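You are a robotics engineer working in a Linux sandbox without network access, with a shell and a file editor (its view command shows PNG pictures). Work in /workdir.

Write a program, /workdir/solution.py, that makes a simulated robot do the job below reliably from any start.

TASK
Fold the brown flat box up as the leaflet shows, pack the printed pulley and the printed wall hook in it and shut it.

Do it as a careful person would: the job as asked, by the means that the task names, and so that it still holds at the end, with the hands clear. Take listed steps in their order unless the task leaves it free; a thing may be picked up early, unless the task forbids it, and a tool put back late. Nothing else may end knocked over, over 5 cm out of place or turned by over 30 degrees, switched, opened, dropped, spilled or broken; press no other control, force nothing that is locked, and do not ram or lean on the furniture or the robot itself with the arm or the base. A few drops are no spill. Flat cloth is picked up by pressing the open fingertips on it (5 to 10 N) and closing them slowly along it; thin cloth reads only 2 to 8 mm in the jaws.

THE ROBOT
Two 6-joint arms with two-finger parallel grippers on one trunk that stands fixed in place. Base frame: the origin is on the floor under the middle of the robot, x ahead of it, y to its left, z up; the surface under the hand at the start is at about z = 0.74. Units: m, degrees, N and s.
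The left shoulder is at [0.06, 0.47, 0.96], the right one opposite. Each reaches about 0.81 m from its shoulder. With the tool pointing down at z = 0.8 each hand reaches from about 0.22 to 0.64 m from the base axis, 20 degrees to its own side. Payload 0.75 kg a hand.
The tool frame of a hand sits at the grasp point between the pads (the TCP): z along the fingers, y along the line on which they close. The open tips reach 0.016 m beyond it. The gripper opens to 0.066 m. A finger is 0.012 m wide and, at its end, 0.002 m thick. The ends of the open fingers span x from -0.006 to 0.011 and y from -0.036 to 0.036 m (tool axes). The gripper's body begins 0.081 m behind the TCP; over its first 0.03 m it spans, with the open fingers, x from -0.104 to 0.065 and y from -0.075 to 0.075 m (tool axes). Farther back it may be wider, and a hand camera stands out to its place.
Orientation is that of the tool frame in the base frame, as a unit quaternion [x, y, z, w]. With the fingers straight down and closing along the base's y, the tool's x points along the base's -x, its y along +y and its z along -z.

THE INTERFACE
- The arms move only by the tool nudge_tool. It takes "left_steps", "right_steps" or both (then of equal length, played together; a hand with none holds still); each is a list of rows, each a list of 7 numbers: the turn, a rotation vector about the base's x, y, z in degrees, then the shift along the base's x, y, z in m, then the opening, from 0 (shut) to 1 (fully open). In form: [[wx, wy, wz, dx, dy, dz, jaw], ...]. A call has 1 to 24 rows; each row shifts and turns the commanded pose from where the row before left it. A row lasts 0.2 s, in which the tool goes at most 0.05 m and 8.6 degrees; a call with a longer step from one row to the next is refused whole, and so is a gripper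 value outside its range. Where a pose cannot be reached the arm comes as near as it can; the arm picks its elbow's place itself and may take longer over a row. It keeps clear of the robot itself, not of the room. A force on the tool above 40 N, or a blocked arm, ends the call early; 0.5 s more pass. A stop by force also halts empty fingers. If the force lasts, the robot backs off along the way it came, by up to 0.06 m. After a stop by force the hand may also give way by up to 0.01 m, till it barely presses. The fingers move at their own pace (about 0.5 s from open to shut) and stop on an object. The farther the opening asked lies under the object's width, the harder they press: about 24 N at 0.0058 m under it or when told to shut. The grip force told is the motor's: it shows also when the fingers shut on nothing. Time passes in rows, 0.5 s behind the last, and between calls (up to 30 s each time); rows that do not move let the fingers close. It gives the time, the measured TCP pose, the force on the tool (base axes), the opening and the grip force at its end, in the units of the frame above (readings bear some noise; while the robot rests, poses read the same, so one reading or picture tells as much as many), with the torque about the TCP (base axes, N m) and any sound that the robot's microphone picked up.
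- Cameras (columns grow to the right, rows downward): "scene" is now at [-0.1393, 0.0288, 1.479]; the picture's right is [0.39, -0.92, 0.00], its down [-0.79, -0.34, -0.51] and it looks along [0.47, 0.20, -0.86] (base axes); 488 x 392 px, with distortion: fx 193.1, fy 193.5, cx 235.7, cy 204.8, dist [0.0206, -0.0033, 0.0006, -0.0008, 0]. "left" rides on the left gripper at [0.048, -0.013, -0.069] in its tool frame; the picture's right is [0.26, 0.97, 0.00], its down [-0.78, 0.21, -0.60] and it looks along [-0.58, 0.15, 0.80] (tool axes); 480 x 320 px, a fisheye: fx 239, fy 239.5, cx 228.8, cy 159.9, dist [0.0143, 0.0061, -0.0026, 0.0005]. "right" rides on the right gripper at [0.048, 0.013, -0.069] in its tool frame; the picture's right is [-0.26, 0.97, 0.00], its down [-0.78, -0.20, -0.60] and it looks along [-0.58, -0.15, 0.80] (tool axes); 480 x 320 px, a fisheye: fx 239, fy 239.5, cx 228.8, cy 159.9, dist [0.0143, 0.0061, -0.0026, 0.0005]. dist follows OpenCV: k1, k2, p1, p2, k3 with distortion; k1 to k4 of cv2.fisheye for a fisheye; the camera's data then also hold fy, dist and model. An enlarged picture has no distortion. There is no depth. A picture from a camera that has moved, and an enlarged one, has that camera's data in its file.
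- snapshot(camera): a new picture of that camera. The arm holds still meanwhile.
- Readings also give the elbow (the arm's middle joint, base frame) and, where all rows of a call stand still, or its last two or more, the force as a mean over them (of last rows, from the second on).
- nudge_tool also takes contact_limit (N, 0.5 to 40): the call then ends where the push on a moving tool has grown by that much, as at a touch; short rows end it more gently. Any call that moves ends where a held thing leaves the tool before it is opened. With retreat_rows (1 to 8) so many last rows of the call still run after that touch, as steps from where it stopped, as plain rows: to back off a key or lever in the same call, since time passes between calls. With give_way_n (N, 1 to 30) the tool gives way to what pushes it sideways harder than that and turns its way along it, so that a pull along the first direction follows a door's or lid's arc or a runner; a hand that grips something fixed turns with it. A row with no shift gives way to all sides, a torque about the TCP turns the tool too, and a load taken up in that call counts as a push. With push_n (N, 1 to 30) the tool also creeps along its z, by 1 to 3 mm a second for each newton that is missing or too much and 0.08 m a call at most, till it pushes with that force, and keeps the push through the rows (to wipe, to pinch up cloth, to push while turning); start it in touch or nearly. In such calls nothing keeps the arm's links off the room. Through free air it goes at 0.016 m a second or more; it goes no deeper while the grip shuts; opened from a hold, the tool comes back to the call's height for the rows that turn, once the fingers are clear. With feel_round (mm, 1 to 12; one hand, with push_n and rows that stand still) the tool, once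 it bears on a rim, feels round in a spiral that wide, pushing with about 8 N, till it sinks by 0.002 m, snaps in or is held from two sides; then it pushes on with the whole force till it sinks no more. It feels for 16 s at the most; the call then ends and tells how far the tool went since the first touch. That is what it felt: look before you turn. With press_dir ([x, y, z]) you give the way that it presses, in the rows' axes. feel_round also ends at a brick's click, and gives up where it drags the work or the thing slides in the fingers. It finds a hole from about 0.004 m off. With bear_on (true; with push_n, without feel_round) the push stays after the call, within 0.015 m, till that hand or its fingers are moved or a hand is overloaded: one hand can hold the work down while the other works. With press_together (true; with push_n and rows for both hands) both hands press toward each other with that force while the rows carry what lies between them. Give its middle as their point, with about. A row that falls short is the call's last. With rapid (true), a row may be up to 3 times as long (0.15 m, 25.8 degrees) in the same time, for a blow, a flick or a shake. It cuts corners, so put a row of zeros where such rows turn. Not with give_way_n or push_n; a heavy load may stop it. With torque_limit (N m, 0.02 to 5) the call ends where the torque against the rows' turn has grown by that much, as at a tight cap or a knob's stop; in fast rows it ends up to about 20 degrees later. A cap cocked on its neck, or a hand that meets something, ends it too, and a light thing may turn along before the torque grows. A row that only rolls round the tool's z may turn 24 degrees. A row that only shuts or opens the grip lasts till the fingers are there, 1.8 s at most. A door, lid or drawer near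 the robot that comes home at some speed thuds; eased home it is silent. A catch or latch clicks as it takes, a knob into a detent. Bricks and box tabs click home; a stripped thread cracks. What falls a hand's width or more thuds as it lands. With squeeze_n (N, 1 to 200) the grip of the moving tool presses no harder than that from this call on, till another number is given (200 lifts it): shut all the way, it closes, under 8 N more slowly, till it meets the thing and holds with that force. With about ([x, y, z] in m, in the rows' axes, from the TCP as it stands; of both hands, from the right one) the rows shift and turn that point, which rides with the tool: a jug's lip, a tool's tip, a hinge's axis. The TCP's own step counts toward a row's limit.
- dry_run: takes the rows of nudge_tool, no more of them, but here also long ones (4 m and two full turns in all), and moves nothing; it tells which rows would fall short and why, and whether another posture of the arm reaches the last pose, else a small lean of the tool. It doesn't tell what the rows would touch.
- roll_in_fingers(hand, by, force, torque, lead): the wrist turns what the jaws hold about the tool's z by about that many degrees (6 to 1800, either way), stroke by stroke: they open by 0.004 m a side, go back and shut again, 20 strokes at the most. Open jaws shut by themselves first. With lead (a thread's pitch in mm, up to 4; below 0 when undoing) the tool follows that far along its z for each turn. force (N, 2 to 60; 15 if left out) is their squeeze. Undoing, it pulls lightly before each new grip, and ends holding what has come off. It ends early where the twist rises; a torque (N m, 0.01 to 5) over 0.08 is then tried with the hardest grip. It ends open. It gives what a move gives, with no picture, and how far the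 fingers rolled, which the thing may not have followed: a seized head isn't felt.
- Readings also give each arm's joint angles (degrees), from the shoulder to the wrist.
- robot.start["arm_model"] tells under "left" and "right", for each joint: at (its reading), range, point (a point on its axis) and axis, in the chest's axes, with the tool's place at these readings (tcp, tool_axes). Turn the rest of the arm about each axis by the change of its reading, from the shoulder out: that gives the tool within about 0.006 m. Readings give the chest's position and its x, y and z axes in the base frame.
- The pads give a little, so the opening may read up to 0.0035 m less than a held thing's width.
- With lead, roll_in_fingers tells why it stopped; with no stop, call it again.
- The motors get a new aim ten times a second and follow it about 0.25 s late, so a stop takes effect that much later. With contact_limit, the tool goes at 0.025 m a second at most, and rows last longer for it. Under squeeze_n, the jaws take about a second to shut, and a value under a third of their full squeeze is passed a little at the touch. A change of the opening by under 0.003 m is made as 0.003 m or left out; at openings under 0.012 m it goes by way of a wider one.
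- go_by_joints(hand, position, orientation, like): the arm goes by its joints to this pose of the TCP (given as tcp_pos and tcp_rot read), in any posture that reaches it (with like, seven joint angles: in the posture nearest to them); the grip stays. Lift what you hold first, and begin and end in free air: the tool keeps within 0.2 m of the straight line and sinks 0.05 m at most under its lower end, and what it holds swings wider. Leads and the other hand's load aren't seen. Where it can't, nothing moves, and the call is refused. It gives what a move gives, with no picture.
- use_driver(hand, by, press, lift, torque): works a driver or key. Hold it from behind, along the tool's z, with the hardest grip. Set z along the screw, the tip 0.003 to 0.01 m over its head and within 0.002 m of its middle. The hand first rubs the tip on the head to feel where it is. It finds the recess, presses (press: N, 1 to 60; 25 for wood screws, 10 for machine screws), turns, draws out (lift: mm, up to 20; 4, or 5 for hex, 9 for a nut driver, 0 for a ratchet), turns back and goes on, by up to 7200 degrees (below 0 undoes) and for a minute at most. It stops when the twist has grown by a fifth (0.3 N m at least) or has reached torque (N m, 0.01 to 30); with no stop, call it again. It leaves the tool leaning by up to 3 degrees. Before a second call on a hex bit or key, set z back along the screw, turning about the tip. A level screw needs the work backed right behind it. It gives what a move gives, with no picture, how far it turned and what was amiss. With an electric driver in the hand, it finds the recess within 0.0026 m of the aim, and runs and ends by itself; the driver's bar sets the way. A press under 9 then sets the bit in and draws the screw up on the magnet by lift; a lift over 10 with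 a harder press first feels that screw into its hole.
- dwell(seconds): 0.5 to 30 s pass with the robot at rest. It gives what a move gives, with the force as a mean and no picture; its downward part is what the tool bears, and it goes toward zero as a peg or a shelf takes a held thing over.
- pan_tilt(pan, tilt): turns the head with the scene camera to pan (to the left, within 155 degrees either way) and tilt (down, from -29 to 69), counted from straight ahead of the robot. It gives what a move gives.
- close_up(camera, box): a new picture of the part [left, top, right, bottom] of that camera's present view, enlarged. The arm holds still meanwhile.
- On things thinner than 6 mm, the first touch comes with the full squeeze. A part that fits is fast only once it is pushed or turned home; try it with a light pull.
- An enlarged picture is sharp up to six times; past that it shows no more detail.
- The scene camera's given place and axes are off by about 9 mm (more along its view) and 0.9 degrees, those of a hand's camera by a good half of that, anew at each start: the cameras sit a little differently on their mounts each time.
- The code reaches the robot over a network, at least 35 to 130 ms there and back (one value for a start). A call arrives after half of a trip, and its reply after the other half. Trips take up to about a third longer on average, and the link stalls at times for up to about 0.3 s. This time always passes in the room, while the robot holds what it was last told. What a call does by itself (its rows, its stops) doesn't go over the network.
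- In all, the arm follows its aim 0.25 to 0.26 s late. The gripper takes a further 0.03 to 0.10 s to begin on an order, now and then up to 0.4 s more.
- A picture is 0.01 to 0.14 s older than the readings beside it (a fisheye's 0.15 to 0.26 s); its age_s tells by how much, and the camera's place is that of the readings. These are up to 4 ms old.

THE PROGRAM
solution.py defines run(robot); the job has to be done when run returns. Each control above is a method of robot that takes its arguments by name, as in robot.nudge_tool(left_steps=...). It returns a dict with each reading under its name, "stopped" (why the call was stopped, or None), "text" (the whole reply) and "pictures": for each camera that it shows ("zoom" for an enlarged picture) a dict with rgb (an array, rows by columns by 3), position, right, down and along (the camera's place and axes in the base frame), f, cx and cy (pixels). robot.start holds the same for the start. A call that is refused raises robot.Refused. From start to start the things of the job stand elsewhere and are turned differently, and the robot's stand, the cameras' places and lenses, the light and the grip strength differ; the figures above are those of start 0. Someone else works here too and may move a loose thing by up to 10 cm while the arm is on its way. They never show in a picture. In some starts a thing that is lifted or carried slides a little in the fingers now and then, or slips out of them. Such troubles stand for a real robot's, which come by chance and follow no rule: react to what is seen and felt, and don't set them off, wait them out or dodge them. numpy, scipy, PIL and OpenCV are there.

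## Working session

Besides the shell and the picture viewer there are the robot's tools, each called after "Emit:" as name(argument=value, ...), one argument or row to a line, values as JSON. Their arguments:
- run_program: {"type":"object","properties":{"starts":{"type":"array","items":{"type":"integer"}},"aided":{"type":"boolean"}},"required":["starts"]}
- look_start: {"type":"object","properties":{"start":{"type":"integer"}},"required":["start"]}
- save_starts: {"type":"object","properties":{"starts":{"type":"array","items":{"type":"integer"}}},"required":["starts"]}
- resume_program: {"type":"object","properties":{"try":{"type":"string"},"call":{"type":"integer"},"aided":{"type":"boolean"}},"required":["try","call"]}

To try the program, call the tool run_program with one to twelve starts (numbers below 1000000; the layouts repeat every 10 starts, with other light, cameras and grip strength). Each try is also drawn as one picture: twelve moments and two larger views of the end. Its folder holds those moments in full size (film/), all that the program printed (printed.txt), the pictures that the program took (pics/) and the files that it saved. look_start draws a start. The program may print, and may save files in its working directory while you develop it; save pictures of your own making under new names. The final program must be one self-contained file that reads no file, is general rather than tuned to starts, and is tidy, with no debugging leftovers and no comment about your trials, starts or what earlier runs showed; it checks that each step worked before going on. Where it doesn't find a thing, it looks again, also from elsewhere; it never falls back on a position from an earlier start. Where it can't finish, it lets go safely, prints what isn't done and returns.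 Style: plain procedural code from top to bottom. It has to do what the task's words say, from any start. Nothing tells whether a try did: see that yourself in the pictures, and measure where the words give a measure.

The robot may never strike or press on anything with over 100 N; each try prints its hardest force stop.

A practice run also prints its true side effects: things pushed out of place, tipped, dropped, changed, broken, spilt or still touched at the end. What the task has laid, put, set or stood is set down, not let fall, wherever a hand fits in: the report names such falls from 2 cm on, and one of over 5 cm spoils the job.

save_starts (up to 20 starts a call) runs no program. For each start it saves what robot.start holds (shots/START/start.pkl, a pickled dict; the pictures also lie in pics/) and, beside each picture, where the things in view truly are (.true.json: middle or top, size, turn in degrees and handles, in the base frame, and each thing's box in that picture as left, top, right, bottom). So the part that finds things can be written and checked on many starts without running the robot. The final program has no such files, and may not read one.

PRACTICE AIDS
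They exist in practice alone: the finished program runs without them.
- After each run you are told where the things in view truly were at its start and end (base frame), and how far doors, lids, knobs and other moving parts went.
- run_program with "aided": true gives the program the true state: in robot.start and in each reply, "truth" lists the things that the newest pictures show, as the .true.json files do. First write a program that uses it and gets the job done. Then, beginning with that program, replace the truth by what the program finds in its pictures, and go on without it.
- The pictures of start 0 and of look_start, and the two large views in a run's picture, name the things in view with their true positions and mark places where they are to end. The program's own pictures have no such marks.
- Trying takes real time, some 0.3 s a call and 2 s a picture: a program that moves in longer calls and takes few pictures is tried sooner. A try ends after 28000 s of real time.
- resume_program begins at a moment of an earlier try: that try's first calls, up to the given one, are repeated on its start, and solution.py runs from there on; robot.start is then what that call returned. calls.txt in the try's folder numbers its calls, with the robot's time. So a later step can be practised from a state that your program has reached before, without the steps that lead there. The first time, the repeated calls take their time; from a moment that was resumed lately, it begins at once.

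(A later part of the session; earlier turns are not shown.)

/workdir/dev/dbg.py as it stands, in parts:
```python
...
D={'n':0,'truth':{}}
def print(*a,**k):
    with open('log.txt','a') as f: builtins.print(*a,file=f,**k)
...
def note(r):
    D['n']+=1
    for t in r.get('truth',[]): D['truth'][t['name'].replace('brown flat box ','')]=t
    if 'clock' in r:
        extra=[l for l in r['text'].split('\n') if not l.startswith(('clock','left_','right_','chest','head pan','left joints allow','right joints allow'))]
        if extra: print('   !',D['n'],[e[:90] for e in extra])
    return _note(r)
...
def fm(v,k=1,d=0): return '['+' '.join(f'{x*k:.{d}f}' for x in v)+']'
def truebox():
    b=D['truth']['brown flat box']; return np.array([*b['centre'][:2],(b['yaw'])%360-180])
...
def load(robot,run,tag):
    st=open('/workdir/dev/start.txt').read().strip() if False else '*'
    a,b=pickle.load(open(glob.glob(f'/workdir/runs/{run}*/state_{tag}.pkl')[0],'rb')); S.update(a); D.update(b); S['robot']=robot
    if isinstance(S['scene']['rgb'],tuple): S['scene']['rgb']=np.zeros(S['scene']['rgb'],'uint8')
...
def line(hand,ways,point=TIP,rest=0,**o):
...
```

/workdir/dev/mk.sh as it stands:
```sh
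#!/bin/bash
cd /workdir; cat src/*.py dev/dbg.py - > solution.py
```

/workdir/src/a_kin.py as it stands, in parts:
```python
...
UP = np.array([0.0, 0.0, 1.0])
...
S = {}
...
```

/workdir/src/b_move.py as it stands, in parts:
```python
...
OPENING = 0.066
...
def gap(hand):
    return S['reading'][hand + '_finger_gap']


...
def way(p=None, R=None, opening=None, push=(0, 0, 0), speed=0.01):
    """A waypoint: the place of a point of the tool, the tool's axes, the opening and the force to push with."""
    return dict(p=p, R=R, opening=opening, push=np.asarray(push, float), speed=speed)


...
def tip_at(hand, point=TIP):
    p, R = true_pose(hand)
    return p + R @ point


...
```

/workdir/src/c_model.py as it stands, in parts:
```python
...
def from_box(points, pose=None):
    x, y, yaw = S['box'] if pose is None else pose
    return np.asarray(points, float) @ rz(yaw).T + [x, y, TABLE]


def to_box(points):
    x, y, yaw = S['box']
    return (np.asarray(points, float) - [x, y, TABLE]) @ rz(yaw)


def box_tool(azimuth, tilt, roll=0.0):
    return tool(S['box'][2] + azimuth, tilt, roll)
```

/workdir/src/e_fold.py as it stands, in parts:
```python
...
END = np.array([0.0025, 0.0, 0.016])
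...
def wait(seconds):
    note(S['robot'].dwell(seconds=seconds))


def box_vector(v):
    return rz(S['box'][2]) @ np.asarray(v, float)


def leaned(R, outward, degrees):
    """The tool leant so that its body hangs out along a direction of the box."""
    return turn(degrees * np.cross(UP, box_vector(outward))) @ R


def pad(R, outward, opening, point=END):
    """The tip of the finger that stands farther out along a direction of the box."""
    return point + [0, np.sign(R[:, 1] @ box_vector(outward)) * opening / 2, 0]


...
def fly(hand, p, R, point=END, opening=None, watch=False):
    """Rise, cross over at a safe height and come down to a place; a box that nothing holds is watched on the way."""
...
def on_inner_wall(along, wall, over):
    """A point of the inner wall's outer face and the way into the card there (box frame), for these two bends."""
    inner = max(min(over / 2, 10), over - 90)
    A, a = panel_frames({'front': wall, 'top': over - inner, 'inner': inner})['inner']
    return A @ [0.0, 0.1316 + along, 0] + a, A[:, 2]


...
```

```bash
cd /workdir; d=$(ls -d runs/* | tail -1); grep -E "^==|Try|Stop|Not done|match|found|plan|!" $d/log.txt | cut -c1-200
```

```text
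== 40 fold the near side up t=64 box [2 2 1] 0/0
41   match 1 [-2.4 -1.8 -0.2] {} 0.88
43   match 1 [-2.4 -1.9 -0.2] {} 0.88
45   match 1 [-2.4 -1.9 -0.2] {} 0.87
47   match 1 [-1.4 -1.9 -0.2] {} 0.87
49   match 1 [-1.4 -1.9 -0.2] {} 0.85
57   match 1 [-2.5 -2.0 -0.2] {} 0.88
59   match 1 [-1.6 -2.6 -0.6] {} 0.88
61   match 1 [-1.6 -1.6 -0.2] {} 0.87
63   match 1 [-1.6 -1.6 -0.2] {} 0.88
65   match 1 [-1.6 -1.6 -0.2] {} 0.85
73   match 1 [-3.0 -2.5 0.2] {} 0.87
75   match 1 [-2.2 -3.0 0.2] {} 0.87
77   match 1 [-2.2 -3.0 0.2] {} 0.87
85   match 1 [-3.2 -1.5 0.2] {} 0.73
87   match 1 [-2.4 -2.2 -0.0] {} 0.73
89   match 1 [-2.4 -2.2 -0.0] {} 0.71
103   match 3 [-3.4 -3.2 -0.2] {'near side': 85} 0.85
== 103 fold the far side up t=157 box [3 2 2] 1/0 sN=80
104   match 1 [-2.4 -2.7 -0.2] {} 0.87
106   match 1 [-1.7 -3.8 -0.5] {} 0.87
108   match 1 [-1.7 -1.8 -0.5] {} 0.86
110   match 1 [-0.7 -1.8 -0.5] {} 0.87
112   match 1 [-0.7 -1.8 -0.5] {} 0.84
120   match 1 [-3.0 -3.0 -0.4] {} 0.86
122   match 1 [-2.6 -2.8 -0.4] {} 0.86
124   match 1 [-1.6 -2.8 -0.4] {} 0.86
126   match 1 [-1.6 -2.8 -0.4] {} 0.85
128   match 1 [-1.6 -2.8 -0.4] {} 0.83
136   match 1 [-3.0 -2.5 -0.6] {} 0.86
138   match 1 [-3.1 -2.5 -0.5] {} 0.86
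140   match 1 [-3.1 -2.5 -0.5] {} 0.86
148   match 1 [-2.6 -1.0 -0.3] {} 0.87
150   match 1 [-1.6 -1.1 -0.4] {} 0.87
152   match 1 [-1.6 -1.1 -0.4] {} 0.87
166   match 3 [-3.6 -3.1 -0.6] {'far side': -4} 0.87
Trying to fold the far side up: the far side stands at only -4 degrees.
169   match 1 [-3.6 -2.6 -0.6] {} 0.87
171   match 1 [-3.3 -2.8 -0.6] {} 0.87
173   match 1 [-3.3 -2.8 -0.6] {} 0.87
181   match 1 [-2.8 -1.8 0.0] {} 0.87
183   match 1 [-2.6 -2.8 0.2] {} 0.86
185   match 1 [-2.6 -2.8 0.2] {} 0.86
199   match 3 [-2.6 -1.8 -0.4] {'far side': -4} 0.87
Trying to fold the far side up: the far side stands at only -4 degrees.
202   match 1 [-2.6 -1.8 -0.2] {} 0.87
204   match 1 [-2.5 -2.1 -0.4] {} 0.87
206   match 1 [-1.5 -1.1 -0.4] {} 0.87
208   match 1 [-1.5 -1.1 -0.4] {} 0.86
210   match 1 [-1.5 -1.1 -0.4] {} 0.84
218   match 1 [-2.5 -3.0 -0.6] {} 0.86
220   match 1 [-3.1 -2.6 -0.3] {} 0.86
222   match 1 [-3.1 -2.6 -0.3] {} 0.86
230   match 1 [-0.1 -2.1 -1.3] {} 0.80
232   match 1 [0.7 -2.6 -1.5] {} 0.80
234   match 1 [-0.3 -2.6 -1.1] {} 0.82
248   match 3 [-2.3 -3.6 -0.5] {'far side': 83} 0.87
== 248 fold the back ears in t=372 box [2 0 2] -0/0 sN=80 sF=79
249   match 1 [-1.8 -2.6 -0.3] {} 0.90
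251   match 1 [-2.0 -2.9 -0.5] {} 0.89
253   match 1 [-2.0 -2.9 -0.5] {} 0.90
== 271 fold the front ears in t=435 box [4 2 1] 0/0 sN=81 sF=79 bN=76 bF=76
272   match 1 [-2.0 -1.9 -0.1] {} 0.90
274   match 1 [-1.9 -2.4 -0.1] {} 0.89
276   match 1 [-1.9 -2.4 -0.1] {} 0.90
278   match 1 [-1.9 -2.4 -0.1] {} 0.89
280   match 1 [-1.9 -2.4 -0.1] {} 0.87
288   match 1 [-1.0 -1.5 -0.4] {} 0.91
290   match 1 [-1.5 -1.1 -0.3] {} 0.90
292   match 1 [-1.5 -1.1 -0.3] {} 0.89
294   match 1 [-1.5 -1.1 -0.3] {} 0.89
296   match 1 [-1.5 -1.1 -0.3] {} 0.88
304   match 1 [-0.5 -1.5 0.2] {} 0.91
306   match 1 [-0.9 -1.1 0.3] {} 0.90
308   match 1 [-0.9 -1.1 0.3] {} 0.88
== 326 fold the front wall up t=535 box [3 2 1] -0/0 sN=81 sF=79 fN=74 fF=76 bN=75 bF=75
327   match 1 [-0.9 -1.6 -0.1] {} 0.91
329   match 1 [-1.0 -2.0 -0.1] {} 0.90
331   match 1 [-1.0 -2.0 -0.1] {} 0.89
339   match 1 [-1.0 -1.0 -0.5] {} 0.92
341   match 1 [-0.8 -1.0 -0.2] {} 0.91
343   match 1 [-0.8 -1.0 -0.2] {} 0.90
358   match 3 [-1.8 -1.0 -0.2] {'front': 54} 0.89
== 358 lock the front wall t=599 box [2 1 1] 0/0 sN=76 sF=76 fN=78 fF=77 bN=74 bF=75 F=54 T=17 I=17
359   match 1 [-0.3 -1.0 -0.6] {} 0.92
361   match 1 [-1.3 -0.7 -0.4] {} 0.92
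363   match 1 [-0.3 -0.7 -0.8] {} 0.92
365   match 1 [-0.3 -0.7 -0.4] {} 0.93
367   match 1 [-0.3 -0.7 -0.4] {} 0.91
375   match 1 [-1.0 1.0 0.0] {} 0.90
377   match 1 [-0.3 1.1 -0.2] {} 0.91
379   match 1 [-0.3 1.1 -0.2] {} 0.91
Trying to lock the front wall: the tabs did not click.
403   match 1 [-0.8 -1.4 -0.0] {} 0.72
405   match 1 [-1.1 -1.9 0.4] {} 0.68
407   match 1 [-1.1 -1.9 0.4] {} 0.67
   ! 414 ['stops so far: 1, the hardest at 40 N', 'stopped in row 15 (left hand): the force on the tool passed its limit at 40 N (the reading']
Trying to lock the front wall: a move was stopped: stopped in row 15 (left hand): the force on the tool passed its limit at 40 N (the readings are from after the stop); the commanded pose is now the m
   ! 415 ['stops so far: 1, the hardest at 40 N']
   ! 416 ['stops so far: 1, the hardest at 40 N']
   ! 417 ['stops so far: 1, the hardest at 40 N']
   ! 418 ['stops so far: 1, the hardest at 40 N']
   ! 419 ['stops so far: 1, the hardest at 40 N']
420   match 1 [-1.1 -1.4 -0.4] {} 0.73
   ! 421 ['stops so far: 1, the hardest at 40 N']
422   match 1 [-1.1 -1.1 -0.5] {} 0.71
   ! 423 ['stops so far: 1, the hardest at 40 N']
424   match 1 [-1.1 -1.1 -0.5] {} 0.70
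   ! 425 ['stops so far: 1, the hardest at 40 N']
   ! 426 ['stops so far: 1, the hardest at 40 N']
   ! 427 ['stops so far: 1, the hardest at 40 N']
   ! 428 ['stops so far: 1, the hardest at 40 N']
   ! 429 ['stops so far: 1, the hardest at 40 N']
   ! 430 ['stops so far: 1, the hardest at 40 N']
   ! 431 ['stops so far: 2, the hardest at 40 N', 'stopped in row 17 (left hand): the force on the tool passed its limit at 40 N (the reading']
Trying to lock the front wall: a move was stopped: stopped in row 17 (left hand): the force on the tool passed its limit at 40 N (the readings are from after the stop); the commanded pose is now the m
   ! 432 ['stops so far: 2, the hardest at 40 N']
   ! 433 ['stops so far: 2, the hardest at 40 N']
   ! 434 ['stops so far: 2, the hardest at 40 N']
   ! 435 ['stops so far: 2, the hardest at 40 N']
   ! 436 ['stops so far: 2, the hardest at 40 N']
437   match 1 [-0.6 -2.6 -0.3] {} 0.71
   ! 438 ['stops so far: 2, the hardest at 40 N']
439   match 1 [-0.4 -2.6 -0.2] {} 0.69
   ! 440 ['stops so far: 2, the hardest at 40 N']
441   match 1 [-0.4 -2.6 -0.2] {} 0.67
   ! 442 ['stops so far: 2, the hardest at 40 N']
   ! 443 ['stops so far: 2, the hardest at 40 N']
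   ! 444 ['stops so far: 2, the hardest at 40 N']
   ! 445 ['stops so far: 2, the hardest at 40 N']
   ! 446 ['stops so far: 2, the hardest at 40 N']
   ! 447 ['stops so far: 2, the hardest at 40 N']
   ! 448 ['stops so far: 3, the hardest at 40 N', 'stopped in row 20 (left hand): the force on the tool passed its limit at 40 N (the reading']
Trying to lock the front wall: a move was stopped: stopped in row 20 (left hand): the force on the tool passed its limit at 40 N (the readings are from after the stop); the commanded pose is now the m
   ! 449 ['stops so far: 3, the hardest at 40 N']
   ! 450 ['stops so far: 3, the hardest at 40 N']
   ! 451 ['stops so far: 3, the hardest at 40 N']
   ! 452 ['stops so far: 3, the hardest at 40 N']
   ! 453 ['stops so far: 3, the hardest at 40 N']
   ! 454 ['stops so far: 3, the hardest at 40 N']
Not done: lock the front wall, fold the back wall up, fold the near wing in, fold the far wing in, fold the flap in, pack the pulley, pack the wall hook, shut the lid.
== end 454 t=761 box [3 2 1] -1/0 sN=81 sF=79 fN=81 fF=80 bN=61 bF=60 F=54 T=55 I=36
```

```bash
cd /workdir; sed -i "s/if not l.startswith(('clock',/if not l.startswith(('stops so far','clock',/" dev/dbg.py; d=$(ls -d runs/* | tail -1); grep -vE "match|stops so" $d/log.txt | awk '{n=$1+0} (n>=76 && n<=100)||(n>=138&&n<=146)||(n>=171&&n<=180)||(n>=220&&n<=229)||(n>=358&&n<=402)' | cut -c1-170; echo; grep -v match runs/039*/log.txt | cut -c1-170
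```

```text
78 pry:11 r [-102 -56 2] e [-0 -1 -0] F [-4 -8 20] g66/0 box [3 3 2] -0/0
79 pry:12 r [-103 -55 2] e [-3 -0 -1] F [-7 -11 22] g57/16 box [-0 3 1] -0/0
80 pry:13 r [-100 -53 16] e [-5 2 1] F [-15 -19 24] g49/9 box [2 4 1] -0/0 sN=34
82 pry:15 r [-103 -55 49] e [-1 0 -6] F [-1 -1 -8] g66/0 box [13 4 1] -0/0 sN=15
83 rise:2 r [-103 -55 104] e [-1 -0 -6] F [-1 -2 -9] g66/0 box [13 4 1] -0/0
85 located [0.455 -0.053 -13.008] None box [3 2 1] 0/0 sN=15 t=125
90 hold:4 l [14 48 2] e [-1 -2 -1] F [-14 7 15] g66/0 box [3 2 1] 0/0
93 sweep:12 r [-124 -44 2] e [-4 1 -0] F [-8 -16 9] g66/1 box [3 2 1] 0/0
94 sweep:13 r [-56 -44 29] e [-0 1 -1] F [-10 -13 9] g66/0 box [3 2 1] 1/0 sN=134
96 sweep:15 r [-101 -43 33] e [0 2 -1] F [7 15 -6] g66/0 box [3 2 1] 1/0 sN=80
98 rise:2 l [13 43 103] e [-1 -0 -7] F [1 -1 -7] g66/0 box [3 2 2] 1/0
99 rise:2 r [-72 -37 107] e [-1 2 -3] F [-2 -2 -9] g66/0 box [3 2 2] 1/0
141 pry:11 r [102 -55 2] e [0 0 -1] F [-9 -11 17] g66/0 box [3 2 1] 1/0
142 pry:12 r [102 -55 3] e [2 0 -0] F [19 21 6] g54/9 box [3 2 1] 1/0
143 pry:13 r [97 -56 15] e [2 -1 1] F [10 16 7] g45/0 box [-1 2 1] -0/0
145 pry:15 r [103 -56 52] e [1 -1 -3] F [0 0 -8] g66/0 box [-7 3 1] -0/0
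146 rise:2 r [103 -56 106] e [1 -1 -4] F [-1 -2 -9] g66/0 box [-7 3 1] -0/0
174 pry:11 r [103 -55 2] e [1 0 -1] F [12 14 20] g65/0 box [3 3 1] 1/0
175 pry:12 r [102 -54 2] e [2 1 -0] F [15 17 6] g55/11 box [3 3 1] 1/0
176 pry:13 r [96 -55 15] e [2 -0 -0] F [8 14 7] g43/0 box [-1 3 1] -0/0
178 pry:15 r [102 -56 51] e [0 -1 -4] F [-1 -0 -9] g66/0 box [-7 4 1] -0/0
179 rise:2 r [103 -56 106] e [1 -1 -4] F [-1 -3 -8] g66/0 box [-7 4 1] -0/0
223 pry:11 r [102 -55 2] e [0 0 -1] F [11 13 22] g64/0 box [3 2 1] 0/0
224 pry:12 r [103 -55 3] e [4 0 -0] F [19 21 7] g55/10 box [4 3 1] 0/0
225 pry:13 r [99 -56 16] e [4 -1 1] F [10 14 7] g48/4 box [1 3 1] -1/0 sF=32
227 pry:15 r [103 -56 51] e [0 -1 -5] F [-1 -3 -8] g66/0 box [-5 4 1] 0/0 sF=14
228 rise:2 r [103 -55 105] e [1 0 -5] F [-1 -2 -9] g66/0 box [-5 4 1] 0/0
359 located [0.427 0.074 -0.960] None box [3 2 1] -0/0 sN=76 sF=76 fN=78 fF=77 bN=74 bF=75 F=54 T=17 I=17 t=599
372 rise:2 l [4 15 107] e [1 -1 -3] F [1 0 -8] g8/0 box [7 -3 2] 0/0
373 rise:2 r [7 -190 107] e [-1 -1 -3] F [-2 -2 -8] g8/0 box [7 -3 2] 0/0
375 located [0.424 0.081 0.196] None box [3 1 2] -0/0 sN=76 sF=76 fN=77 fF=77 bN=74 bF=75 F=53 T=17 I=17 t=617
380 lock_front:10 r [-1 -77 46] e [-1 0 -3] F [5 2 10] g65/0 box [3 2 1] -0/0 F=52
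381 lock_front:11 r [0 -75 41] e [0 -0 -2] F [-11 -12 19] g52/0 box [3 2 1] -0/0 sN=85 sF=83 fN=83 fF=81 F=49
384 lock_front:14 l [1 100 70] e [1 0 0] F [-12 7 4] g52/0 box [3 2 1] -0/0 fN=88 fF=87 F=77
385 lock_front:15 r [-0 -75 35] e [-0 -1 -3] F [-12 -13 22] g38/0 box [3 2 1] -0/0 sN=92 sF=91 fN=89 fF=89 bF=74
386 lock_front:16 l [1 67 21] e [1 -1 2] F [-9 8 8] g28/2 box [3 2 1] -0/0 F=88 T=98 I=50
387 lock_front:19 l [1 70 20] e [1 -2 1] F [5 -5 -5] g20/13 box [3 3 1] -0/0 I=62
388 lock_front:20 l [1 70 20] e [1 -3 2] F [-6 3 10] g19/22 box [3 3 1] -0/0 T=96
389 lock_front:21 l [1 71 20] e [1 -3 2] F [-7 5 26] g19/22 box [3 3 1] -0/0
390 lock_front:22 r [1 -74 37] e [1 0 -1] F [-0 -4 5] g41/0 box [3 3 1] -0/0 sF=90
391 lock_front:23 l [1 71 20] e [1 -3 2] F [-6 3 28] g19/22 box [3 3 1] -0/0 I=65
392 lock_front:24 l [0 75 72] e [0 1 -3] F [0 -0 -9] g45/0 box [2 5 1] 1/0 fF=87 bN=73 bF=70 F=54 T=55 I=36
394 lock_front:27 l [-1 71 50] e [-1 0 -2] F [0 -0 31] g50/0 box [2 5 1] 1/0 F=52 T=63 I=58
395 lock_front:28 l [-2 72 68] e [-2 1 -2] F [0 1 -8] g50/0 box [1 6 1] 1/0 bF=68 F=55 T=60 I=39
396 lock_front:29 r [2 -73 40] e [2 1 2] F [2 1 -3] g49/0 box [2 6 1] 1/0 sN=88 sF=87 fN=86 fF=85
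398 rise:2 l [-2 72 108] e [-2 1 -2] F [1 -0 -8] g50/0 box [1 6 1] 1/0 sN=80 sF=79 fN=81 fF=80 T=55 I=36
399 rise:2 r [2 -40 107] e [0 0 -3] F [14 12 -8] g50/0 box [1 6 1] 1/0

252 run:0 l [5 71 82] e [5 -2 7] F [0 1 -8] g30/0 box [3 -1 1] -0/0 sN=91.0 sF=89.8 F=89.7 T=72.0 I=106.8
[array([ -41.044 ,   36.8033,   82.4222,   -1.4231,   60.4791, -132.4201]), array([-41.4783,  37.3811,  81.338 ,  -1.4231,  60.9855,  47.1457])]
254 run:0 l [4 67 80] e [4 -3 10] F [-11 9 1] g50/0 box [3 -1 1] -0/0 sN=90.8 sF=89.5 F=89.7 T=72.0 I=106.8
255 run:0 l [4 66 63] e [4 -4 11] F [2 0 5] g50/0 box [3 -1 1] -0/0 sN=90.8 sF=89.5 F=89.7 T=72.0 I=106.8
256 run:0 l [-0 69 53] e [-0 -1 1] F [-4 3 6] g50/0 box [3 -1 1] -0/0 sN=90.8 sF=89.5 F=89.7 T=72.0 I=106.8
   ! 257 ['heard: click, click']
257 run:0 l [0 69 52] e [0 -1 -0] F [-4 3 11] g50/1 box [3 -1 1] -0/0 sN=90.7 sF=89.4 F=89.5 T=80.8 I=98.2
258 run:0 l [0 69 52] e [0 -1 -0] F [2 -2 18] g50/1 box [3 -1 1] -0/0 sN=90.7 sF=89.4 F=89.5 T=80.8 I=98.2
259 run:0 l [0 69 51] e [0 -1 -1] F [-3 3 24] g50/1 box [3 -1 1] -0/0 sN=90.7 sF=89.4 F=89.4 T=83.0 I=96.1
261 run:0 l [3 67 78] e [3 -4 8] F [-1 -0 -8] g50/0 box [4 -1 1] -0/0 sN=90.7 sF=89.4 bN=83 F=89.4 T=83.6 I=95.4
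262 run:0 r [2 -70 42] e [2 4 4] F [5 6 -9] g50/0 box [3 -1 1] -0/0 sN=90.6 sF=89.7 bF=84 F=89.4 T=83.6 I=95.4
267 located [0.426 0.070 -0.083] 64 box [3 1 1] 0/0 sN=91 sF=90 fN=90 fF=90 bN=83 bF=84 F=89 T=84 I=95 t=506
269 located [0.426 0.070 0.004] 67 box [3 1 1] -0/0 sN=91 sF=90 fN=90 fF=90 bN=83 bF=84 F=89 T=84 I=95 t=527
```

```bash
cd /workdir; for r in 034 035 036 037 038; do echo $r; grep -v match runs/$r*/log.txt | cut -c1-150 | tail -22 | awk '{$2="";print}' | sed 's/ F \[[^]]*\]//' ; done; ls runs/038*/
```

```text
034
207  l [0 43 80] e [0 -2 -1] g66/0 box [1 0 1] 0/0 fN=106 fF=106 F=95 T=23 I=21
209  l [1 37 73] e [1 -1 1] g65/0 box [1 0 1] 0/0 fF=108 T=33 I=23
211  l [1 33 66] e [1 -0 4] g66/0 box [1 0 1] 0/0 fN=112 fF=112 I=33
214  l [0 135 71] e [0 -0 -1] g66/0 box [1 0 1] 0/0 sN=77 sF=77 fN=78 fF=78 F=54 T=20 I=18
220  [0.426 0.072 0.067] 68 box [3 1 1] -0/0 sN=77 sF=77 fN=78 fF=78 bN=82 bF=83 F=54 T=20 I=18 t=448
223  r [-1 -77 47] e [-1 0 -2] g64/0 box [3 1 1] -0/0 F=52
225  r [0 -73 43] e [0 2 0] g54/0 box [3 1 1] -0/0 sN=86 sF=83 fN=84 fF=82 bN=86 bF=87 F=50
229  l [1 78 51] e [1 -1 -0] g52/0 box [3 1 1] -0/0 fN=91 fF=92 F=91 T=29 I=22
231  r [-1 -73 37] e [-1 1 -1] g41/0 box [3 1 1] -0/0 sN=92 sF=92 fF=90
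233  l [2 70 45] e [2 3 0] g55/0 box [3 1 1] -0/0 T=40 I=30
235  l [2 61 38] e [2 1 -1] g52/0 box [3 1 1] -0/0 bN=88 T=60 I=32
237  l [-1 59 26] e [-1 1 -6] g46/2 box [3 1 1] -0/0 T=70 I=48
239  l [-2 60 22] e [-2 0 -4] g40/0 box [3 1 1] -0/0 T=72 I=59
241  l [-2 62 19] e [-2 -1 -3] g32/1 box [3 1 1] -0/0 T=74 I=68
!  ['stopped in row 2 (left hand): the held thing left the tool; the commanded pose is now the measured one']
244  l [1 63 19] e [1 -3 1] g17/4 box [5 -6 2] -1/0 bN=94 bF=89 F=89 I=92
246  l [1 68 19] e [1 -4 3] g14/6 box [5 -3 2] -1/0 sN=90 sF=90 bN=83 bF=84 I=99
248  l [1 69 19] e [1 -5 4] g8/22 box [5 -4 2] -1/0 T=70 I=110
250  l [3 69 24] e [3 -5 9] g31/0 box [6 4 1] -1/0 sF=88 fN=89 bN=75 bF=78 F=86 T=60 I=86
252  l [5 72 77] e [5 -2 7] g66/0 box [6 4 1] -1/0 sN=88 fN=86 fF=86 F=54 T=41 I=59
254  r [7 -31 66] e [7 11 28] g56/0 box [7 4 1] -1/0 sN=81 sF=79 fN=81 fF=80
259  [0.430 0.075 -1.391] 70 box [3 1 1] 0/0 sN=81 sF=79 fN=81 fF=80 bN=74 bF=78 F=54 T=41 I=59 t=490
035
249  l [3 68 23] e [1 -1 4] g9/4 box [6 -5 2] -1/1 sF=88 bF=81 T=68 I=111
!  ['stopped in row 5 (left hand): the held thing left the tool; the commanded pose is now the measured one']
252  l [1 70 19] e [-1 1 0] g8/21 box [5 -3 1] -0/0 bN=81
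254  l [-1 71 15] e [-2 2 -4] g9/6 box [5 -2 1] -0/0 T=70
256  l [-1 71 15] e [-2 2 -4] g9/13 box [5 -2 2] -0/0
258  l [0 69 18] e [-1 1 -1] g8/22 box [6 -4 3] -0/1 bN=82
260  l [5 65 30] e [3 -4 11] g8/22 box [9 -6 9] -2/5 bN=88 F=90 B=6
262  l [3 66 23] e [2 -2 4] g8/21 box [8 -6 5] -1/2 bN=85 T=64 I=116 B=2
264  l [7 63 29] e [4 -3 6] g28/1 box [10 -2 2] -2/1 sN=88 fN=89 bN=78 F=87 T=52 I=92 B=1
036
236  l [2 61 30] e [2 1 -1] g48/0 box [3 1 1] -0/0 sN=91.9 sF=91.6 bN=88 F=90.1 T=70.0 I=42.2
237  r [0 -71 39] e [0 3 1] g44/0 box [3 1 1] -0/0 sN=91.2 sF=88.5 bF=90 F=90.4 T=72.7 I=41.0
238  l [-0 62 26] e [-0 2 -5] g48/1 box [3 1 1] -0/0 sN=91.1 sF=88.6 F=90.4 T=78.4 I=40.9
239  l [-1 64 20] e [-1 2 -6] g43/1 box [3 1 1] -0/0 sN=91.2 sF=89.4 F=89.0 T=92.3 I=40.8
240  l [-1 65 17] e [-1 1 -5] g36/1 box [3 2 1] -0/0 sN=91.4 sF=90.0 bF=87 F=88.3 T=97.2 I=45.0
241  l [-2 68 12] e [-2 0 -6] g27/1 box [3 3 1] -0/0 sN=91.4 sF=90.0 bN=86 F=88.6 T=97.5 I=56.7
242  l [-2 69 11] e [-2 -2 -4] g22/13 box [3 3 1] -0/0 sN=91.4 sF=90.0 bF=85 F=88.7 T=95.3 I=64.3
243  l [-2 69 12] e [-2 -5 -3] g22/21 box [3 3 1] -0/0 sN=91.5 sF=90.0 F=88.7 T=94.7 I=65.2
244  l [-2 69 12] e [-2 -5 -3] g22/22 box [3 3 1] -0/0 sN=91.5 sF=90.0 F=88.7 T=94.0 I=66.1
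245  l [-2 71 15] e [-2 -3 -0] g19/19 box [3 3 3] -0/1 sN=91.5 sF=90.2 F=88.6 T=83.8 I=81.2
247  l [-1 70 16] e [0 -1 1] g31/1 box [3 4 1] -0/0 sN=91.6 sF=90.2 fN=90 bN=84 bF=83 F=87.7 T=81.5 I=71.3
037
!  ['stopped in row 3 (left hand): the held thing left the tool; the commanded pose is now the ']
243  l [-2 67 16] e [-2 -1 -3] g27/2 box [3 1 1] -0/0 sN=91.5 sF=91.5 fN=90 F=87.6 T=77.2 I=77.8
244  l [-0 72 21] e [-0 -1 2] g16/6 box [4 3 4] -0/2 sN=91.4 sF=91.4 F=88.8 T=77.1 I=91.7 B=2
245  l [0 73 22] e [0 -2 3] g13/9 box [4 3 4] -1/2 sN=91.4 sF=90.9 bF=84 F=89.3 T=71.7 I=101.2
246  r [4 -68 51] e [4 6 13] g42/0 box [5 3 4] -1/2 sN=91.3 sF=90.8 bN=83 F=89.5 T=70.1 I=104.6
247  l [-1 77 17] e [-1 2 -2] g12/8 box [4 5 1] -0/0 sN=88.2 sF=88.2 F=89.5 T=70.0 I=105.1 B=-0
248  r [7 -64 64] e [7 10 26] g45/0 box [4 5 1] -0/0 sN=88.2 sF=88.2 F=89.5 T=69.9 I=105.2
249  l [-1 77 16] e [-1 3 -3] g9/15 box [4 4 2] -0/0 sN=88.4 sF=88.4 F=90.0 T=72.6 I=107.6
250  l [6 72 26] e [6 -3 7] g8/16 box [11 -1 12] -0/1 sN=88.4 sF=88.4 F=89.9 T=71.1 I=109.0
252  l [10 68 36] e [5 -3 10] g30/1 box [14 5 6] -0/3 sN=87.4 sF=87.4 F=86.3 T=55.7 I=83.8
038
!  ['stopped in row 3 (left hand): the held thing left the tool; the commanded pose is now the ']
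243  l [-1 66 17] e [-1 -2 -2] g27/1 box [3 1 1] -0/0 sN=91.6 sF=91.0 bF=89 F=89.2 T=75.5 I=77.9
244  l [-2 69 18] e [-2 -3 0] g16/4 box [3 -1 2] -0/0 sN=91.6 sF=91.0 bN=92 bF=91 F=88.9 T=76.2 I=93.1
245  l [-1 72 17] e [-1 -2 0] g8/14 box [3 -1 1] -0/0 sN=91.8 sF=91.0 F=90.0 T=69.7 I=110.3
246  l [-1 72 17] e [-1 -2 0] g9/15 box [3 -1 1] -0/0 sN=91.8 sF=91.0 F=90.0 T=70.0 I=110.1
247  l [-1 72 17] e [-1 -2 0] g9/15 box [3 -1 1] -0/0 sN=91.8 sF=91.0 F=90.0 T=70.4 I=109.7
248  r [0 -71 38] e [0 3 0] g43/0 box [3 -1 1] -0/0 sN=91.6 sF=90.5 F=90.0 T=70.7 I=109.4
249  l [-1 72 17] e [-1 -2 -0] g9/15 box [3 -1 1] -0/0 sN=91.4 sF=90.2 F=89.9 T=71.4 I=108.7
251  l [3 72 18] e [3 -1 1] g30/0 box [3 -1 1] -0/0 sN=91.2 sF=90.0 F=89.7 T=72.0 I=106.8
calls.txt
film
film.png
log.txt
pics
printed.txt
solution.py
state_243.pkl
state_244.pkl
state_245.pkl
state_246.pkl
state_247.pkl
state_248.pkl
state_249.pkl
state_251.pkl
```

```bash
cd /workdir; for r in 036 037 038; do echo "#### $r"; awk '/^def run\(/{f=1} f' runs/$r*/solution.py | cut -c1-220 | tail -32; done; grep -v match runs/036*/log.txt | head -8 | cut -c1-170; echo; grep -v match runs/037*/log.txt | head -12 | cut -c1-170
```

```text
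#### 036
def run(robot):
    load(robot,'034_start6',235)
    try:
        D['film']=[]; D['ang']='sN sF F T I'
        flank = np.array([0.0185, 0, -0.012])
        line('left',[span(90,110,0.005,0.023,0,3)],END)
        line('right', [way(opening=0.0452, push=-6 * UP, speed=0.004)], flank, rest=1)
        for w in ((90, 110, 0.006, 0.023, 0, 5), (90, 125, 0.006, 0.022, 0, 5),(90, 140, 0.005, 0.020, 0, 5), (90, 155, 0.004, 0.017, 0, 5), (90, 168, 0.003, 0.015, 0, 6)):
            line('left', [span(*w)], END)
        line('left', [way(from_box([0, 0.0745, 0.015]), box_tool(0, 0), 0.009, -8*UP, 0.004)], END, rest=2)
        line('left', [way(opening=0.005,push=-12*UP)], END, rest=2)
        line('left', [way(opening=0.0)], END, rest=2)
        look(0,0.06,0.06)
        line('left', [way(tip_at('left',END),opening=0.03)], END)
    except Failed as e: print('FAILED',e); look()
#### 037
def run(robot):
    load(robot,'034_start6',241)
    try:
        D['film']=[]; D['ang']='sN sF F T I'
        flank = np.array([0.0185, 0, -0.012])
        line('left', [span(90, 155, 0.004, 0.019, 0, 3)], END)
        line('left', [way(from_box([0, 0.0735, 0.019]), box_tool(0, 0), 0.014, -3*UP, 0.004)], END, rest=2)
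        line('left', [way(from_box([0, 0.0745, 0.019]), box_tool(0, 0), 0.010, -3*UP, 0.004)], END, rest=2)
        line('right', [way(push=-4 * UP, speed=0.004)], flank, rest=1)
        line('left', [way(push=-10*UP)], END, rest=2)
        line('right', [way(opening=0.0452, speed=0.004)], flank, rest=1)
        line('left', [way(opening=0.0065,push=-13*UP)], END, rest=2)
        line('left', [way(opening=0.0)], END, rest=2)
        look(0,0.06,0.06)
        line('left', [way(tip_at('left',END),opening=0.03)], END)
    except Failed as e: print('FAILED',e); look()
#### 038
def run(robot):
    load(robot,'034_start6',241)
    try:
        D['film']=[]; D['ang']='sN sF F T I'
        flank = np.array([0.0185, 0, -0.012])
        line('left', [span(90, 155, 0.004, 0.019, 0, 3)], END)
        line('left', [way(from_box([0, 0.0725, 0.018]), box_tool(0, 0), 0.014, -4*UP, 0.004)], END, rest=2)
        line('left', [way(from_box([0, 0.0735, 0.017]), box_tool(0, 0), 0.008, -6*UP, 0.004)], END, rest=2)
        line('left', [way(push=-12*UP)], END, rest=2)
        line('left', [way(opening=0.0045,push=-14*UP)], END, rest=2)
        line('right', [way(opening=0.0452, push=-8*UP, speed=0.004)], flank, rest=1)
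        line('left', [way(opening=0.0,push=-14*UP)], END, rest=2)
        look(0,0.06,0.06)
        line('left', [way(opening=0.03,push=-3*UP)], END)
    except Failed as e: print('FAILED',e); look()
236 run:0 l [2 61 30] e [2 1 -1] F [-10 10 8] g48/0 box [3 1 1] -0/0 sN=91.9 sF=91.6 bN=88 F=90.1 T=70.0 I=42.2
237 run:0 r [0 -71 39] e [0 3 1] F [9 8 -0] g44/0 box [3 1 1] -0/0 sN=91.2 sF=88.5 bF=90 F=90.4 T=72.7 I=41.0
238 run:0 l [-0 62 26] e [-0 2 -5] F [-6 6 6] g48/1 box [3 1 1] -0/0 sN=91.1 sF=88.6 F=90.4 T=78.4 I=40.9
239 run:0 l [-1 64 20] e [-1 2 -6] F [-10 8 5] g43/1 box [3 1 1] -0/0 sN=91.2 sF=89.4 F=89.0 T=92.3 I=40.8
240 run:0 l [-1 65 17] e [-1 1 -5] F [-11 9 6] g36/1 box [3 2 1] -0/0 sN=91.4 sF=90.0 bF=87 F=88.3 T=97.2 I=45.0
241 run:0 l [-2 68 12] e [-2 0 -6] F [-10 9 6] g27/1 box [3 3 1] -0/0 sN=91.4 sF=90.0 bN=86 F=88.6 T=97.5 I=56.7
242 run:0 l [-2 69 11] e [-2 -2 -4] F [-7 5 10] g22/13 box [3 3 1] -0/0 sN=91.4 sF=90.0 bF=85 F=88.7 T=95.3 I=64.3
243 run:0 l [-2 69 12] e [-2 -5 -3] F [-8 4 11] g22/21 box [3 3 1] -0/0 sN=91.5 sF=90.0 F=88.7 T=94.7 I=65.2

   ! 242 ['stopped in row 3 (left hand): the held thing left the tool; the commanded pose is now the ']
243 run:0 l [-2 67 16] e [-2 -1 -3] F [6 -8 1] g27/2 box [3 1 1] -0/0 sN=91.5 sF=91.5 fN=90 F=87.6 T=77.2 I=77.8
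244 run:0 l [-0 72 21] e [-0 -1 2] F [13 -14 -7] g16/6 box [4 3 4] -0/2 sN=91.4 sF=91.4 F=88.8 T=77.1 I=91.7 B=2
245 run:0 l [0 73 22] e [0 -2 3] F [9 -10 -7] g13/9 box [4 3 4] -1/2 sN=91.4 sF=90.9 bF=84 F=89.3 T=71.7 I=101.2
246 run:0 r [4 -68 51] e [4 6 13] F [-0 -0 -7] g42/0 box [5 3 4] -1/2 sN=91.3 sF=90.8 bN=83 F=89.5 T=70.1 I=104.6
247 run:0 l [-1 77 17] e [-1 2 -2] F [5 -5 12] g12/8 box [4 5 1] -0/0 sN=88.2 sF=88.2 F=89.5 T=70.0 I=105.1 B=-0
248 run:0 r [7 -64 64] e [7 10 26] F [-2 -2 -8] g45/0 box [4 5 1] -0/0 sN=88.2 sF=88.2 F=89.5 T=69.9 I=105.2
249 run:0 l [-1 77 16] e [-1 3 -3] F [2 -2 14] g9/15 box [4 4 2] -0/0 sN=88.4 sF=88.4 F=90.0 T=72.6 I=107.6
250 run:0 l [6 72 26] e [6 -3 7] F [-0 1 -9] g8/16 box [11 -1 12] -0/1 sN=88.4 sF=88.4 F=89.9 T=71.1 I=109.0
252 run:0 l [10 68 36] e [5 -3 10] F [-12 10 2] g30/1 box [14 5 6] -0/3 sN=87.4 sF=87.4 F=86.3 T=55.7 I=83.8
```

```bash
cd /workdir; cat > /tmp/lock1.py <<'EOF'
def span(wall, over, outside, height, inward, down):
    front, back = on_inner_wall(0.035, wall, over)[0], np.array([0, 0.0767 + outside, height])
    lean = np.degrees(np.arctan2(front[2] - back[2], back[1] - front[1]))
    return way(from_box((front + back) / 2), leaned(box_tool(0, 0), (0, 1, 0), lean), np.linalg.norm(front - back),
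               box_vector([0, -inward, -down]), 0.005)
def astride(gap_, z, down=0.0, opening=None):
    return way(from_box([0, 0.0785 - gap_/2, z]), box_tool(0, 0), gap_ if opening is None else opening, -down*UP, 0.004)
flank = np.array([0.0185, 0, -0.012])
def run(robot):
    load(robot,'046_start6',385); D['ang']='sN sF F T I'
    try:
        for w in ((88, 52, 0.018, 0.048, 1.2, 1), (90, 70, 0.010, 0.037, 1, 2), (90, 92, 0.008, 0.031, 0.5, 3),
                  (90, 110, 0.008, 0.028, 0, 3), (90, 125, 0.007, 0.025, 0, 3), (90, 140, 0.007, 0.022, 0, 2.5)):
            line('left',[span(*w)],END)
        line('left',[astride(0.034,0.012,1.5),astride(0.034,0.007,0)],END,rest=1)
        line('left',[astride(0.024,0.007,0)],END,rest=1)
        line('left',[astride(0.016,0.008,0,0.012)],END,rest=1)
        line('left',[astride(0.010,0.008,0,0)],END,rest=2)
        line('left',[astride(0.010,0.008,8,0)],END,rest=4)
        line('left',[astride(0.010,0.008,8,0.008)],END,rest=4)
        line('left',[astride(0.010,0.008,2,0.02)],END,rest=2)
    except Failed as e: print('FAILED',e)
EOF
dev/mk.sh < /tmp/lock1.py; grep -n "" runs/046*/calls.txt | sed -n 383,388p | cut -c1-150
```

```text
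383:383 627.7 s nudge_tool
384:384 630.6 s nudge_tool
385:385 631.8 s nudge_tool
386:386 637.1 s nudge_tool
387:387 638.8 s nudge_tool
388:388 640.1 s nudge_tool
```

Emit:
resume_program(
  try="046_start6",
  call=385,
  aided=true,
)

```text
start 6: the program ran to its end; ended at 653 s after 14 calls; force stops 0; side effects: print box right back ear is still touched; print box left back ear is still touched; picture: runs/047_start6/film.png
truly, at the start (base frame, m): brown flat box middle [0.434, 0.014, 0.741], turned 170.0 degrees; printed pulley middle [0.653, 0.134, 0.749], turned 99.0 degrees; brown flat box inside top [0.434, 0.012, 0.743], turned 170.0 degrees; printed wall hook middle [0.566, -0.216, 0.749], turned -100.0 degrees; brown flat box lid middle [0.4, -0.18, 0.741], turned to 0.0 degrees (shut 90.0, open 0.0); brown flat box lid flap middle [0.384, -0.269, 0.741], turned to 0.0 degrees (shut 90.0, open 0.0); brown flat box right lid wing middle [0.306, -0.166, 0.741], turned to 0.0 degrees (shut 90.0, open 0.0); planet gear middle [0.385, 0.695, 0.752], turned 101.0 degrees; brown flat box left lid wing middle [0.494, -0.199, 0.741], turned to 0.0 degrees (shut 90.0, open 0.0); brown flat box back wall middle [0.417, -0.086, 0.741], turned to -0.0 degrees (shut 90.0, open 0.0); planet gear middle [0.41, 0.772, 0.752], turned 112.0 degrees; brown flat box right back ear middle [0.313, -0.067, 0.741], turned to 0.0 degrees (shut 90.0, open 0.0); brown flat box left back ear middle [0.521, -0.103, 0.741], turned to 0.0 degrees (shut 90.0, open 0.0); sun gear middle [0.385, 0.535, 0.769], turned -83.0 degrees; brown flat box right side middle [0.33, 0.032, 0.741], turned to -0.0 degrees (shut 90.0, open 0.0); ring gear middle [0.56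, 0.715, 0.748], turned -90.0 degrees
truly, at the end (base frame, m): brown flat box middle [0.427, 0.083, 0.741], turned -180.0 degrees; printed pulley middle [0.653, 0.134, 0.749], turned 99.0 degrees; brown flat box inside top [0.427, 0.081, 0.743], turned -180.0 degrees; brown flat box inner wall middle [0.427, 0.152, 0.767], turned to 100.4 degrees (shut 90.0, open 0.0); brown flat box front wall middle [0.427, 0.159, 0.766], turned to 89.5 degrees (shut 90.0, open 0.0); brown flat box wall top middle [0.427, 0.156, 0.79], turned to 78.6 degrees (shut 90.0, open 0.0); brown flat box left front ear middle [0.479, 0.156, 0.766], turned to 89.6 degrees (shut 90.0, open 0.0); brown flat box right front ear middle [0.375, 0.156, 0.765], turned to 89.6 degrees (shut 90.0, open 0.0); brown flat box right back ear middle [0.374, 0.004, 0.765], turned to 78.5 degrees (shut 90.0, open 0.0); brown flat box left back ear middle [0.483, 0.003, 0.765], turned to 76.2 degrees (shut 90.0, open 0.0); brown flat box back wall middle [0.428, -0.018, 0.742], turned to 0.1 degrees (shut 90.0, open 0.0); brown flat box right side middle [0.347, 0.082, 0.766], turned to 91.6 degrees (shut 90.0, open 0.0); brown flat box left side middle [0.509, 0.083, 0.766], turned to 90.0 degrees (shut 90.0, open 0.0); brown flat box lid middle [0.429, -0.114, 0.742], turned to -0.1 degrees (shut 90.0, open 0.0); brown flat box right lid wing middle [0.334, -0.117, 0.742], turned to 0.8 degrees (shut 90.0, open 0.0); pin cap middle [0.375, 0.345, 0.746], turned 90.0 degrees
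truly, parts that move: brown flat box lid turns from 90 (shut) to 0 (open) degrees: 0 at the start, -0.4 to 0 on the way, -0.1 at the end; brown flat box lid flap turns from 90 (shut) to 0 (open) degrees: 0 at the start, 0 to 0.6 on the way, 0.5 at the end; brown flat box right lid wing turns from 90 (shut) to 0 (open) degrees: 0 at the start, 0 to 0.9 on the way, 0.8 at the end; brown flat box left lid wing turns from 90 (shut) to 0 (open) degrees: 0 at the start, 0 to 0.7 on the way, 0.6 at the end; brown flat box back wall turns from 90 (shut) to 0 (open) degrees: -0 at the start, -0 to 0.8 on the way, 0.1 at the end; brown flat box right back ear turns from 90 (shut) to 0 (open) degrees: 0 at the start, -4.5 to 128.5 on the way, 78.5 at the end; brown flat box left back ear turns from 90 (shut) to 0 (open) degrees: 0 at the start, -1.6 to 129 on the way, 76.2 at the end; brown flat box right side turns from 90 (shut) to 0 (open) degrees: -0 at the start, -0 to 136.7 on the way, 91.6 at the end
```

```bash
cd /workdir; cat > dev/g.sh <<'EOF'
#!/bin/bash
cd /workdir; d=$(ls -d runs/* | tail -1); echo $d; grep -v "match" $d/log.txt | sed 's/ run:0//' | cut -c1-${1:-170}
EOF
chmod +x dev/g.sh; dev/g.sh
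```

```text
runs/047_start6
386 l [1 73 62] e [1 2 -1] F [-11 9 5] g55/0 box [3 2 1] -0/0 sN=92.0 sF=91.4 fN=90 fF=90 bF=74 F=90.1 T=26.3 I=23.4
387 l [1 65 51] e [1 2 -1] F [-11 9 7] g55/0 box [3 2 1] -0/0 sN=92.0 sF=91.4 F=90.5 T=39.2 I=31.7
388 l [1 63 39] e [1 3 -2] F [-10 10 6] g55/0 box [3 2 1] -0/0 sN=92.0 sF=91.4 F=90.5 T=61.6 I=33.5
389 l [1 63 33] e [1 2 -1] F [-10 8 8] g50/0 box [3 2 1] -0/0 sN=91.9 sF=91.3 F=90.1 T=70.7 I=41.0
390 l [1 63 27] e [1 1 -1] F [-11 10 6] g44/0 box [3 2 1] -0/0 sN=91.6 sF=91.2 F=90.3 T=80.2 I=44.9
391 l [0 65 22] e [0 -1 -1] F [-11 10 5] g38/1 box [3 2 1] -0/0 sN=91.6 sF=91.2 F=89.4 T=91.8 I=45.1
392 l [2 62 11] e [2 1 4] F [-2 4 12] g34/4 box [3 2 1] -0/0 sN=91.6 sF=91.2 F=89.4 T=97.6 I=48.7
   ! 393 ['stopped in row 3 (left hand): the held thing left the tool; the commanded pose is now the ']
394 l [4 67 12] e [4 0 5] F [7 -4 -7] g22/17 box [5 -0 2] -0/0 sN=91.6 sF=89.4 bN=79 bF=79 F=88.7 T=92.4 I=68.3
395 l [4 69 13] e [4 -2 5] F [15 -12 -5] g18/18 box [4 1 2] -0/1 sN=91.6 sF=89.5 F=88.7 T=80.2 I=86.8
396 l [3 70 13] e [3 -3 5] F [12 -11 -8] g16/12 box [4 1 2] -0/1 sN=91.6 sF=89.5 F=88.9 T=75.3 I=94.8
397 l [3 73 11] e [3 -0 3] F [-1 -0 16] g8/21 box [4 1 1] -0/0 sN=91.8 sF=89.7 F=90.0 T=70.3 I=109.8
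398 l [-0 74 5] e [-0 0 -3] F [3 -3 9] g9/4 box [3 1 1] -0/0 sN=91.6 sF=89.9 bF=76 F=89.7 T=77.9 I=102.5
399 l [2 73 7] e [2 -0 -1] F [-0 1 -9] g19/0 box [3 2 1] -0/0 sN=91.6 sF=90.0 F=89.5 T=78.6 I=100.4
```

```bash
cd /workdir; cat > /tmp/pry1.py <<'EOF'
def trial(s, roll, force, o1, o2, rest, inner=0.058):
    hand='right'; edge, outward = np.array([s*0.129,-0.055,0.0]), np.array([s,0,0.0])
    def nip(inward, height, roll, opening, force):
        R = leaned(box_tool(90, 0), -outward, roll)
        inner = from_box(edge - inward * outward + height * UP)
        return way(inner + R @ (END - pad(R, -outward, opening)), R, opening, -force * UP, 0.008)
    def st(): return f"g{gap(hand)*1000:.0f}/{S['reading']['right_grasp_force']:.0f} Fz{S['reading']['right_force'][2]:.0f} z{to_box(tip_at(hand,END))[2]*1000:.1f}"
    first = nip(0.060, 0.02, roll, OPENING, 0)
    fly(hand, first['p'], first['R'], END, OPENING)
    line(hand, [nip(0.060, 0.004, roll, OPENING, 0), nip(0.060, 0.004, roll, OPENING, force)], END, rest=1); a=st()
    line(hand, [nip(inner, 0.004, roll, o1, force)], END, rest=rest); b=st()
    line(hand, [nip(inner, 0.004, 28, o2, force)], END, rest=0); c=st()
    n='left side' if s>0 else 'right side'; ang=D['truth'][n]['now']
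    line(hand, [nip(inner, 0.004, 0, o2+0.002, force)], END)
    line(hand, [nip(inner, 0.004, 0, OPENING, 0),nip(inner, 0.02, 0, OPENING, 0)], END)
    if ang>5:
        line(hand, [nip(0.05, 0.02, 0, 0.04, 0),nip(0.05, 0.004, 0, 0.04, 0),nip(0.05, 0.004, 1, 0.04, 5)], END); wait(7)
        line(hand, [nip(0.05, 0.03, 0, 0.04, 0)], END)
    print('TRIAL',(roll,force,o1,o2,rest,inner),a,'|',b,'|',c,'angle %.0f'%ang,'after %.0f'%D['truth'][n]['now'],fm(to_box(D['truth']['brown flat box']['centre']),1000))
    S['box']=truebox()-[0.003,0.002,-0.5]
def run(robot):
    load(robot,'046_start6',136); D['quiet']=('fly','rise','trial')
    try:
        for v in ((-2.5,8,.050,.045,3,.054),(-2.5,13,.053,.049,1),(-1,13,.053,.049,1),(-4,13,.053,.049,1),(-5.5,13,.053,.049,1),(0,13,.053,.049,1),
                  (-2.5,17,.053,.049,1),(-1,17,.053,.049,1),(-4,17,.053,.049,1),(-5.5,17,.053,.049,1),(-4,8,.050,.045,3,.054),(-1,8,.050,.045,3,.054)):
            trial(1,*v)
    except Failed as e: print('FAILED',e)
EOF
dev/mk.sh < /tmp/pry1.py
```

```text
(no output)
```

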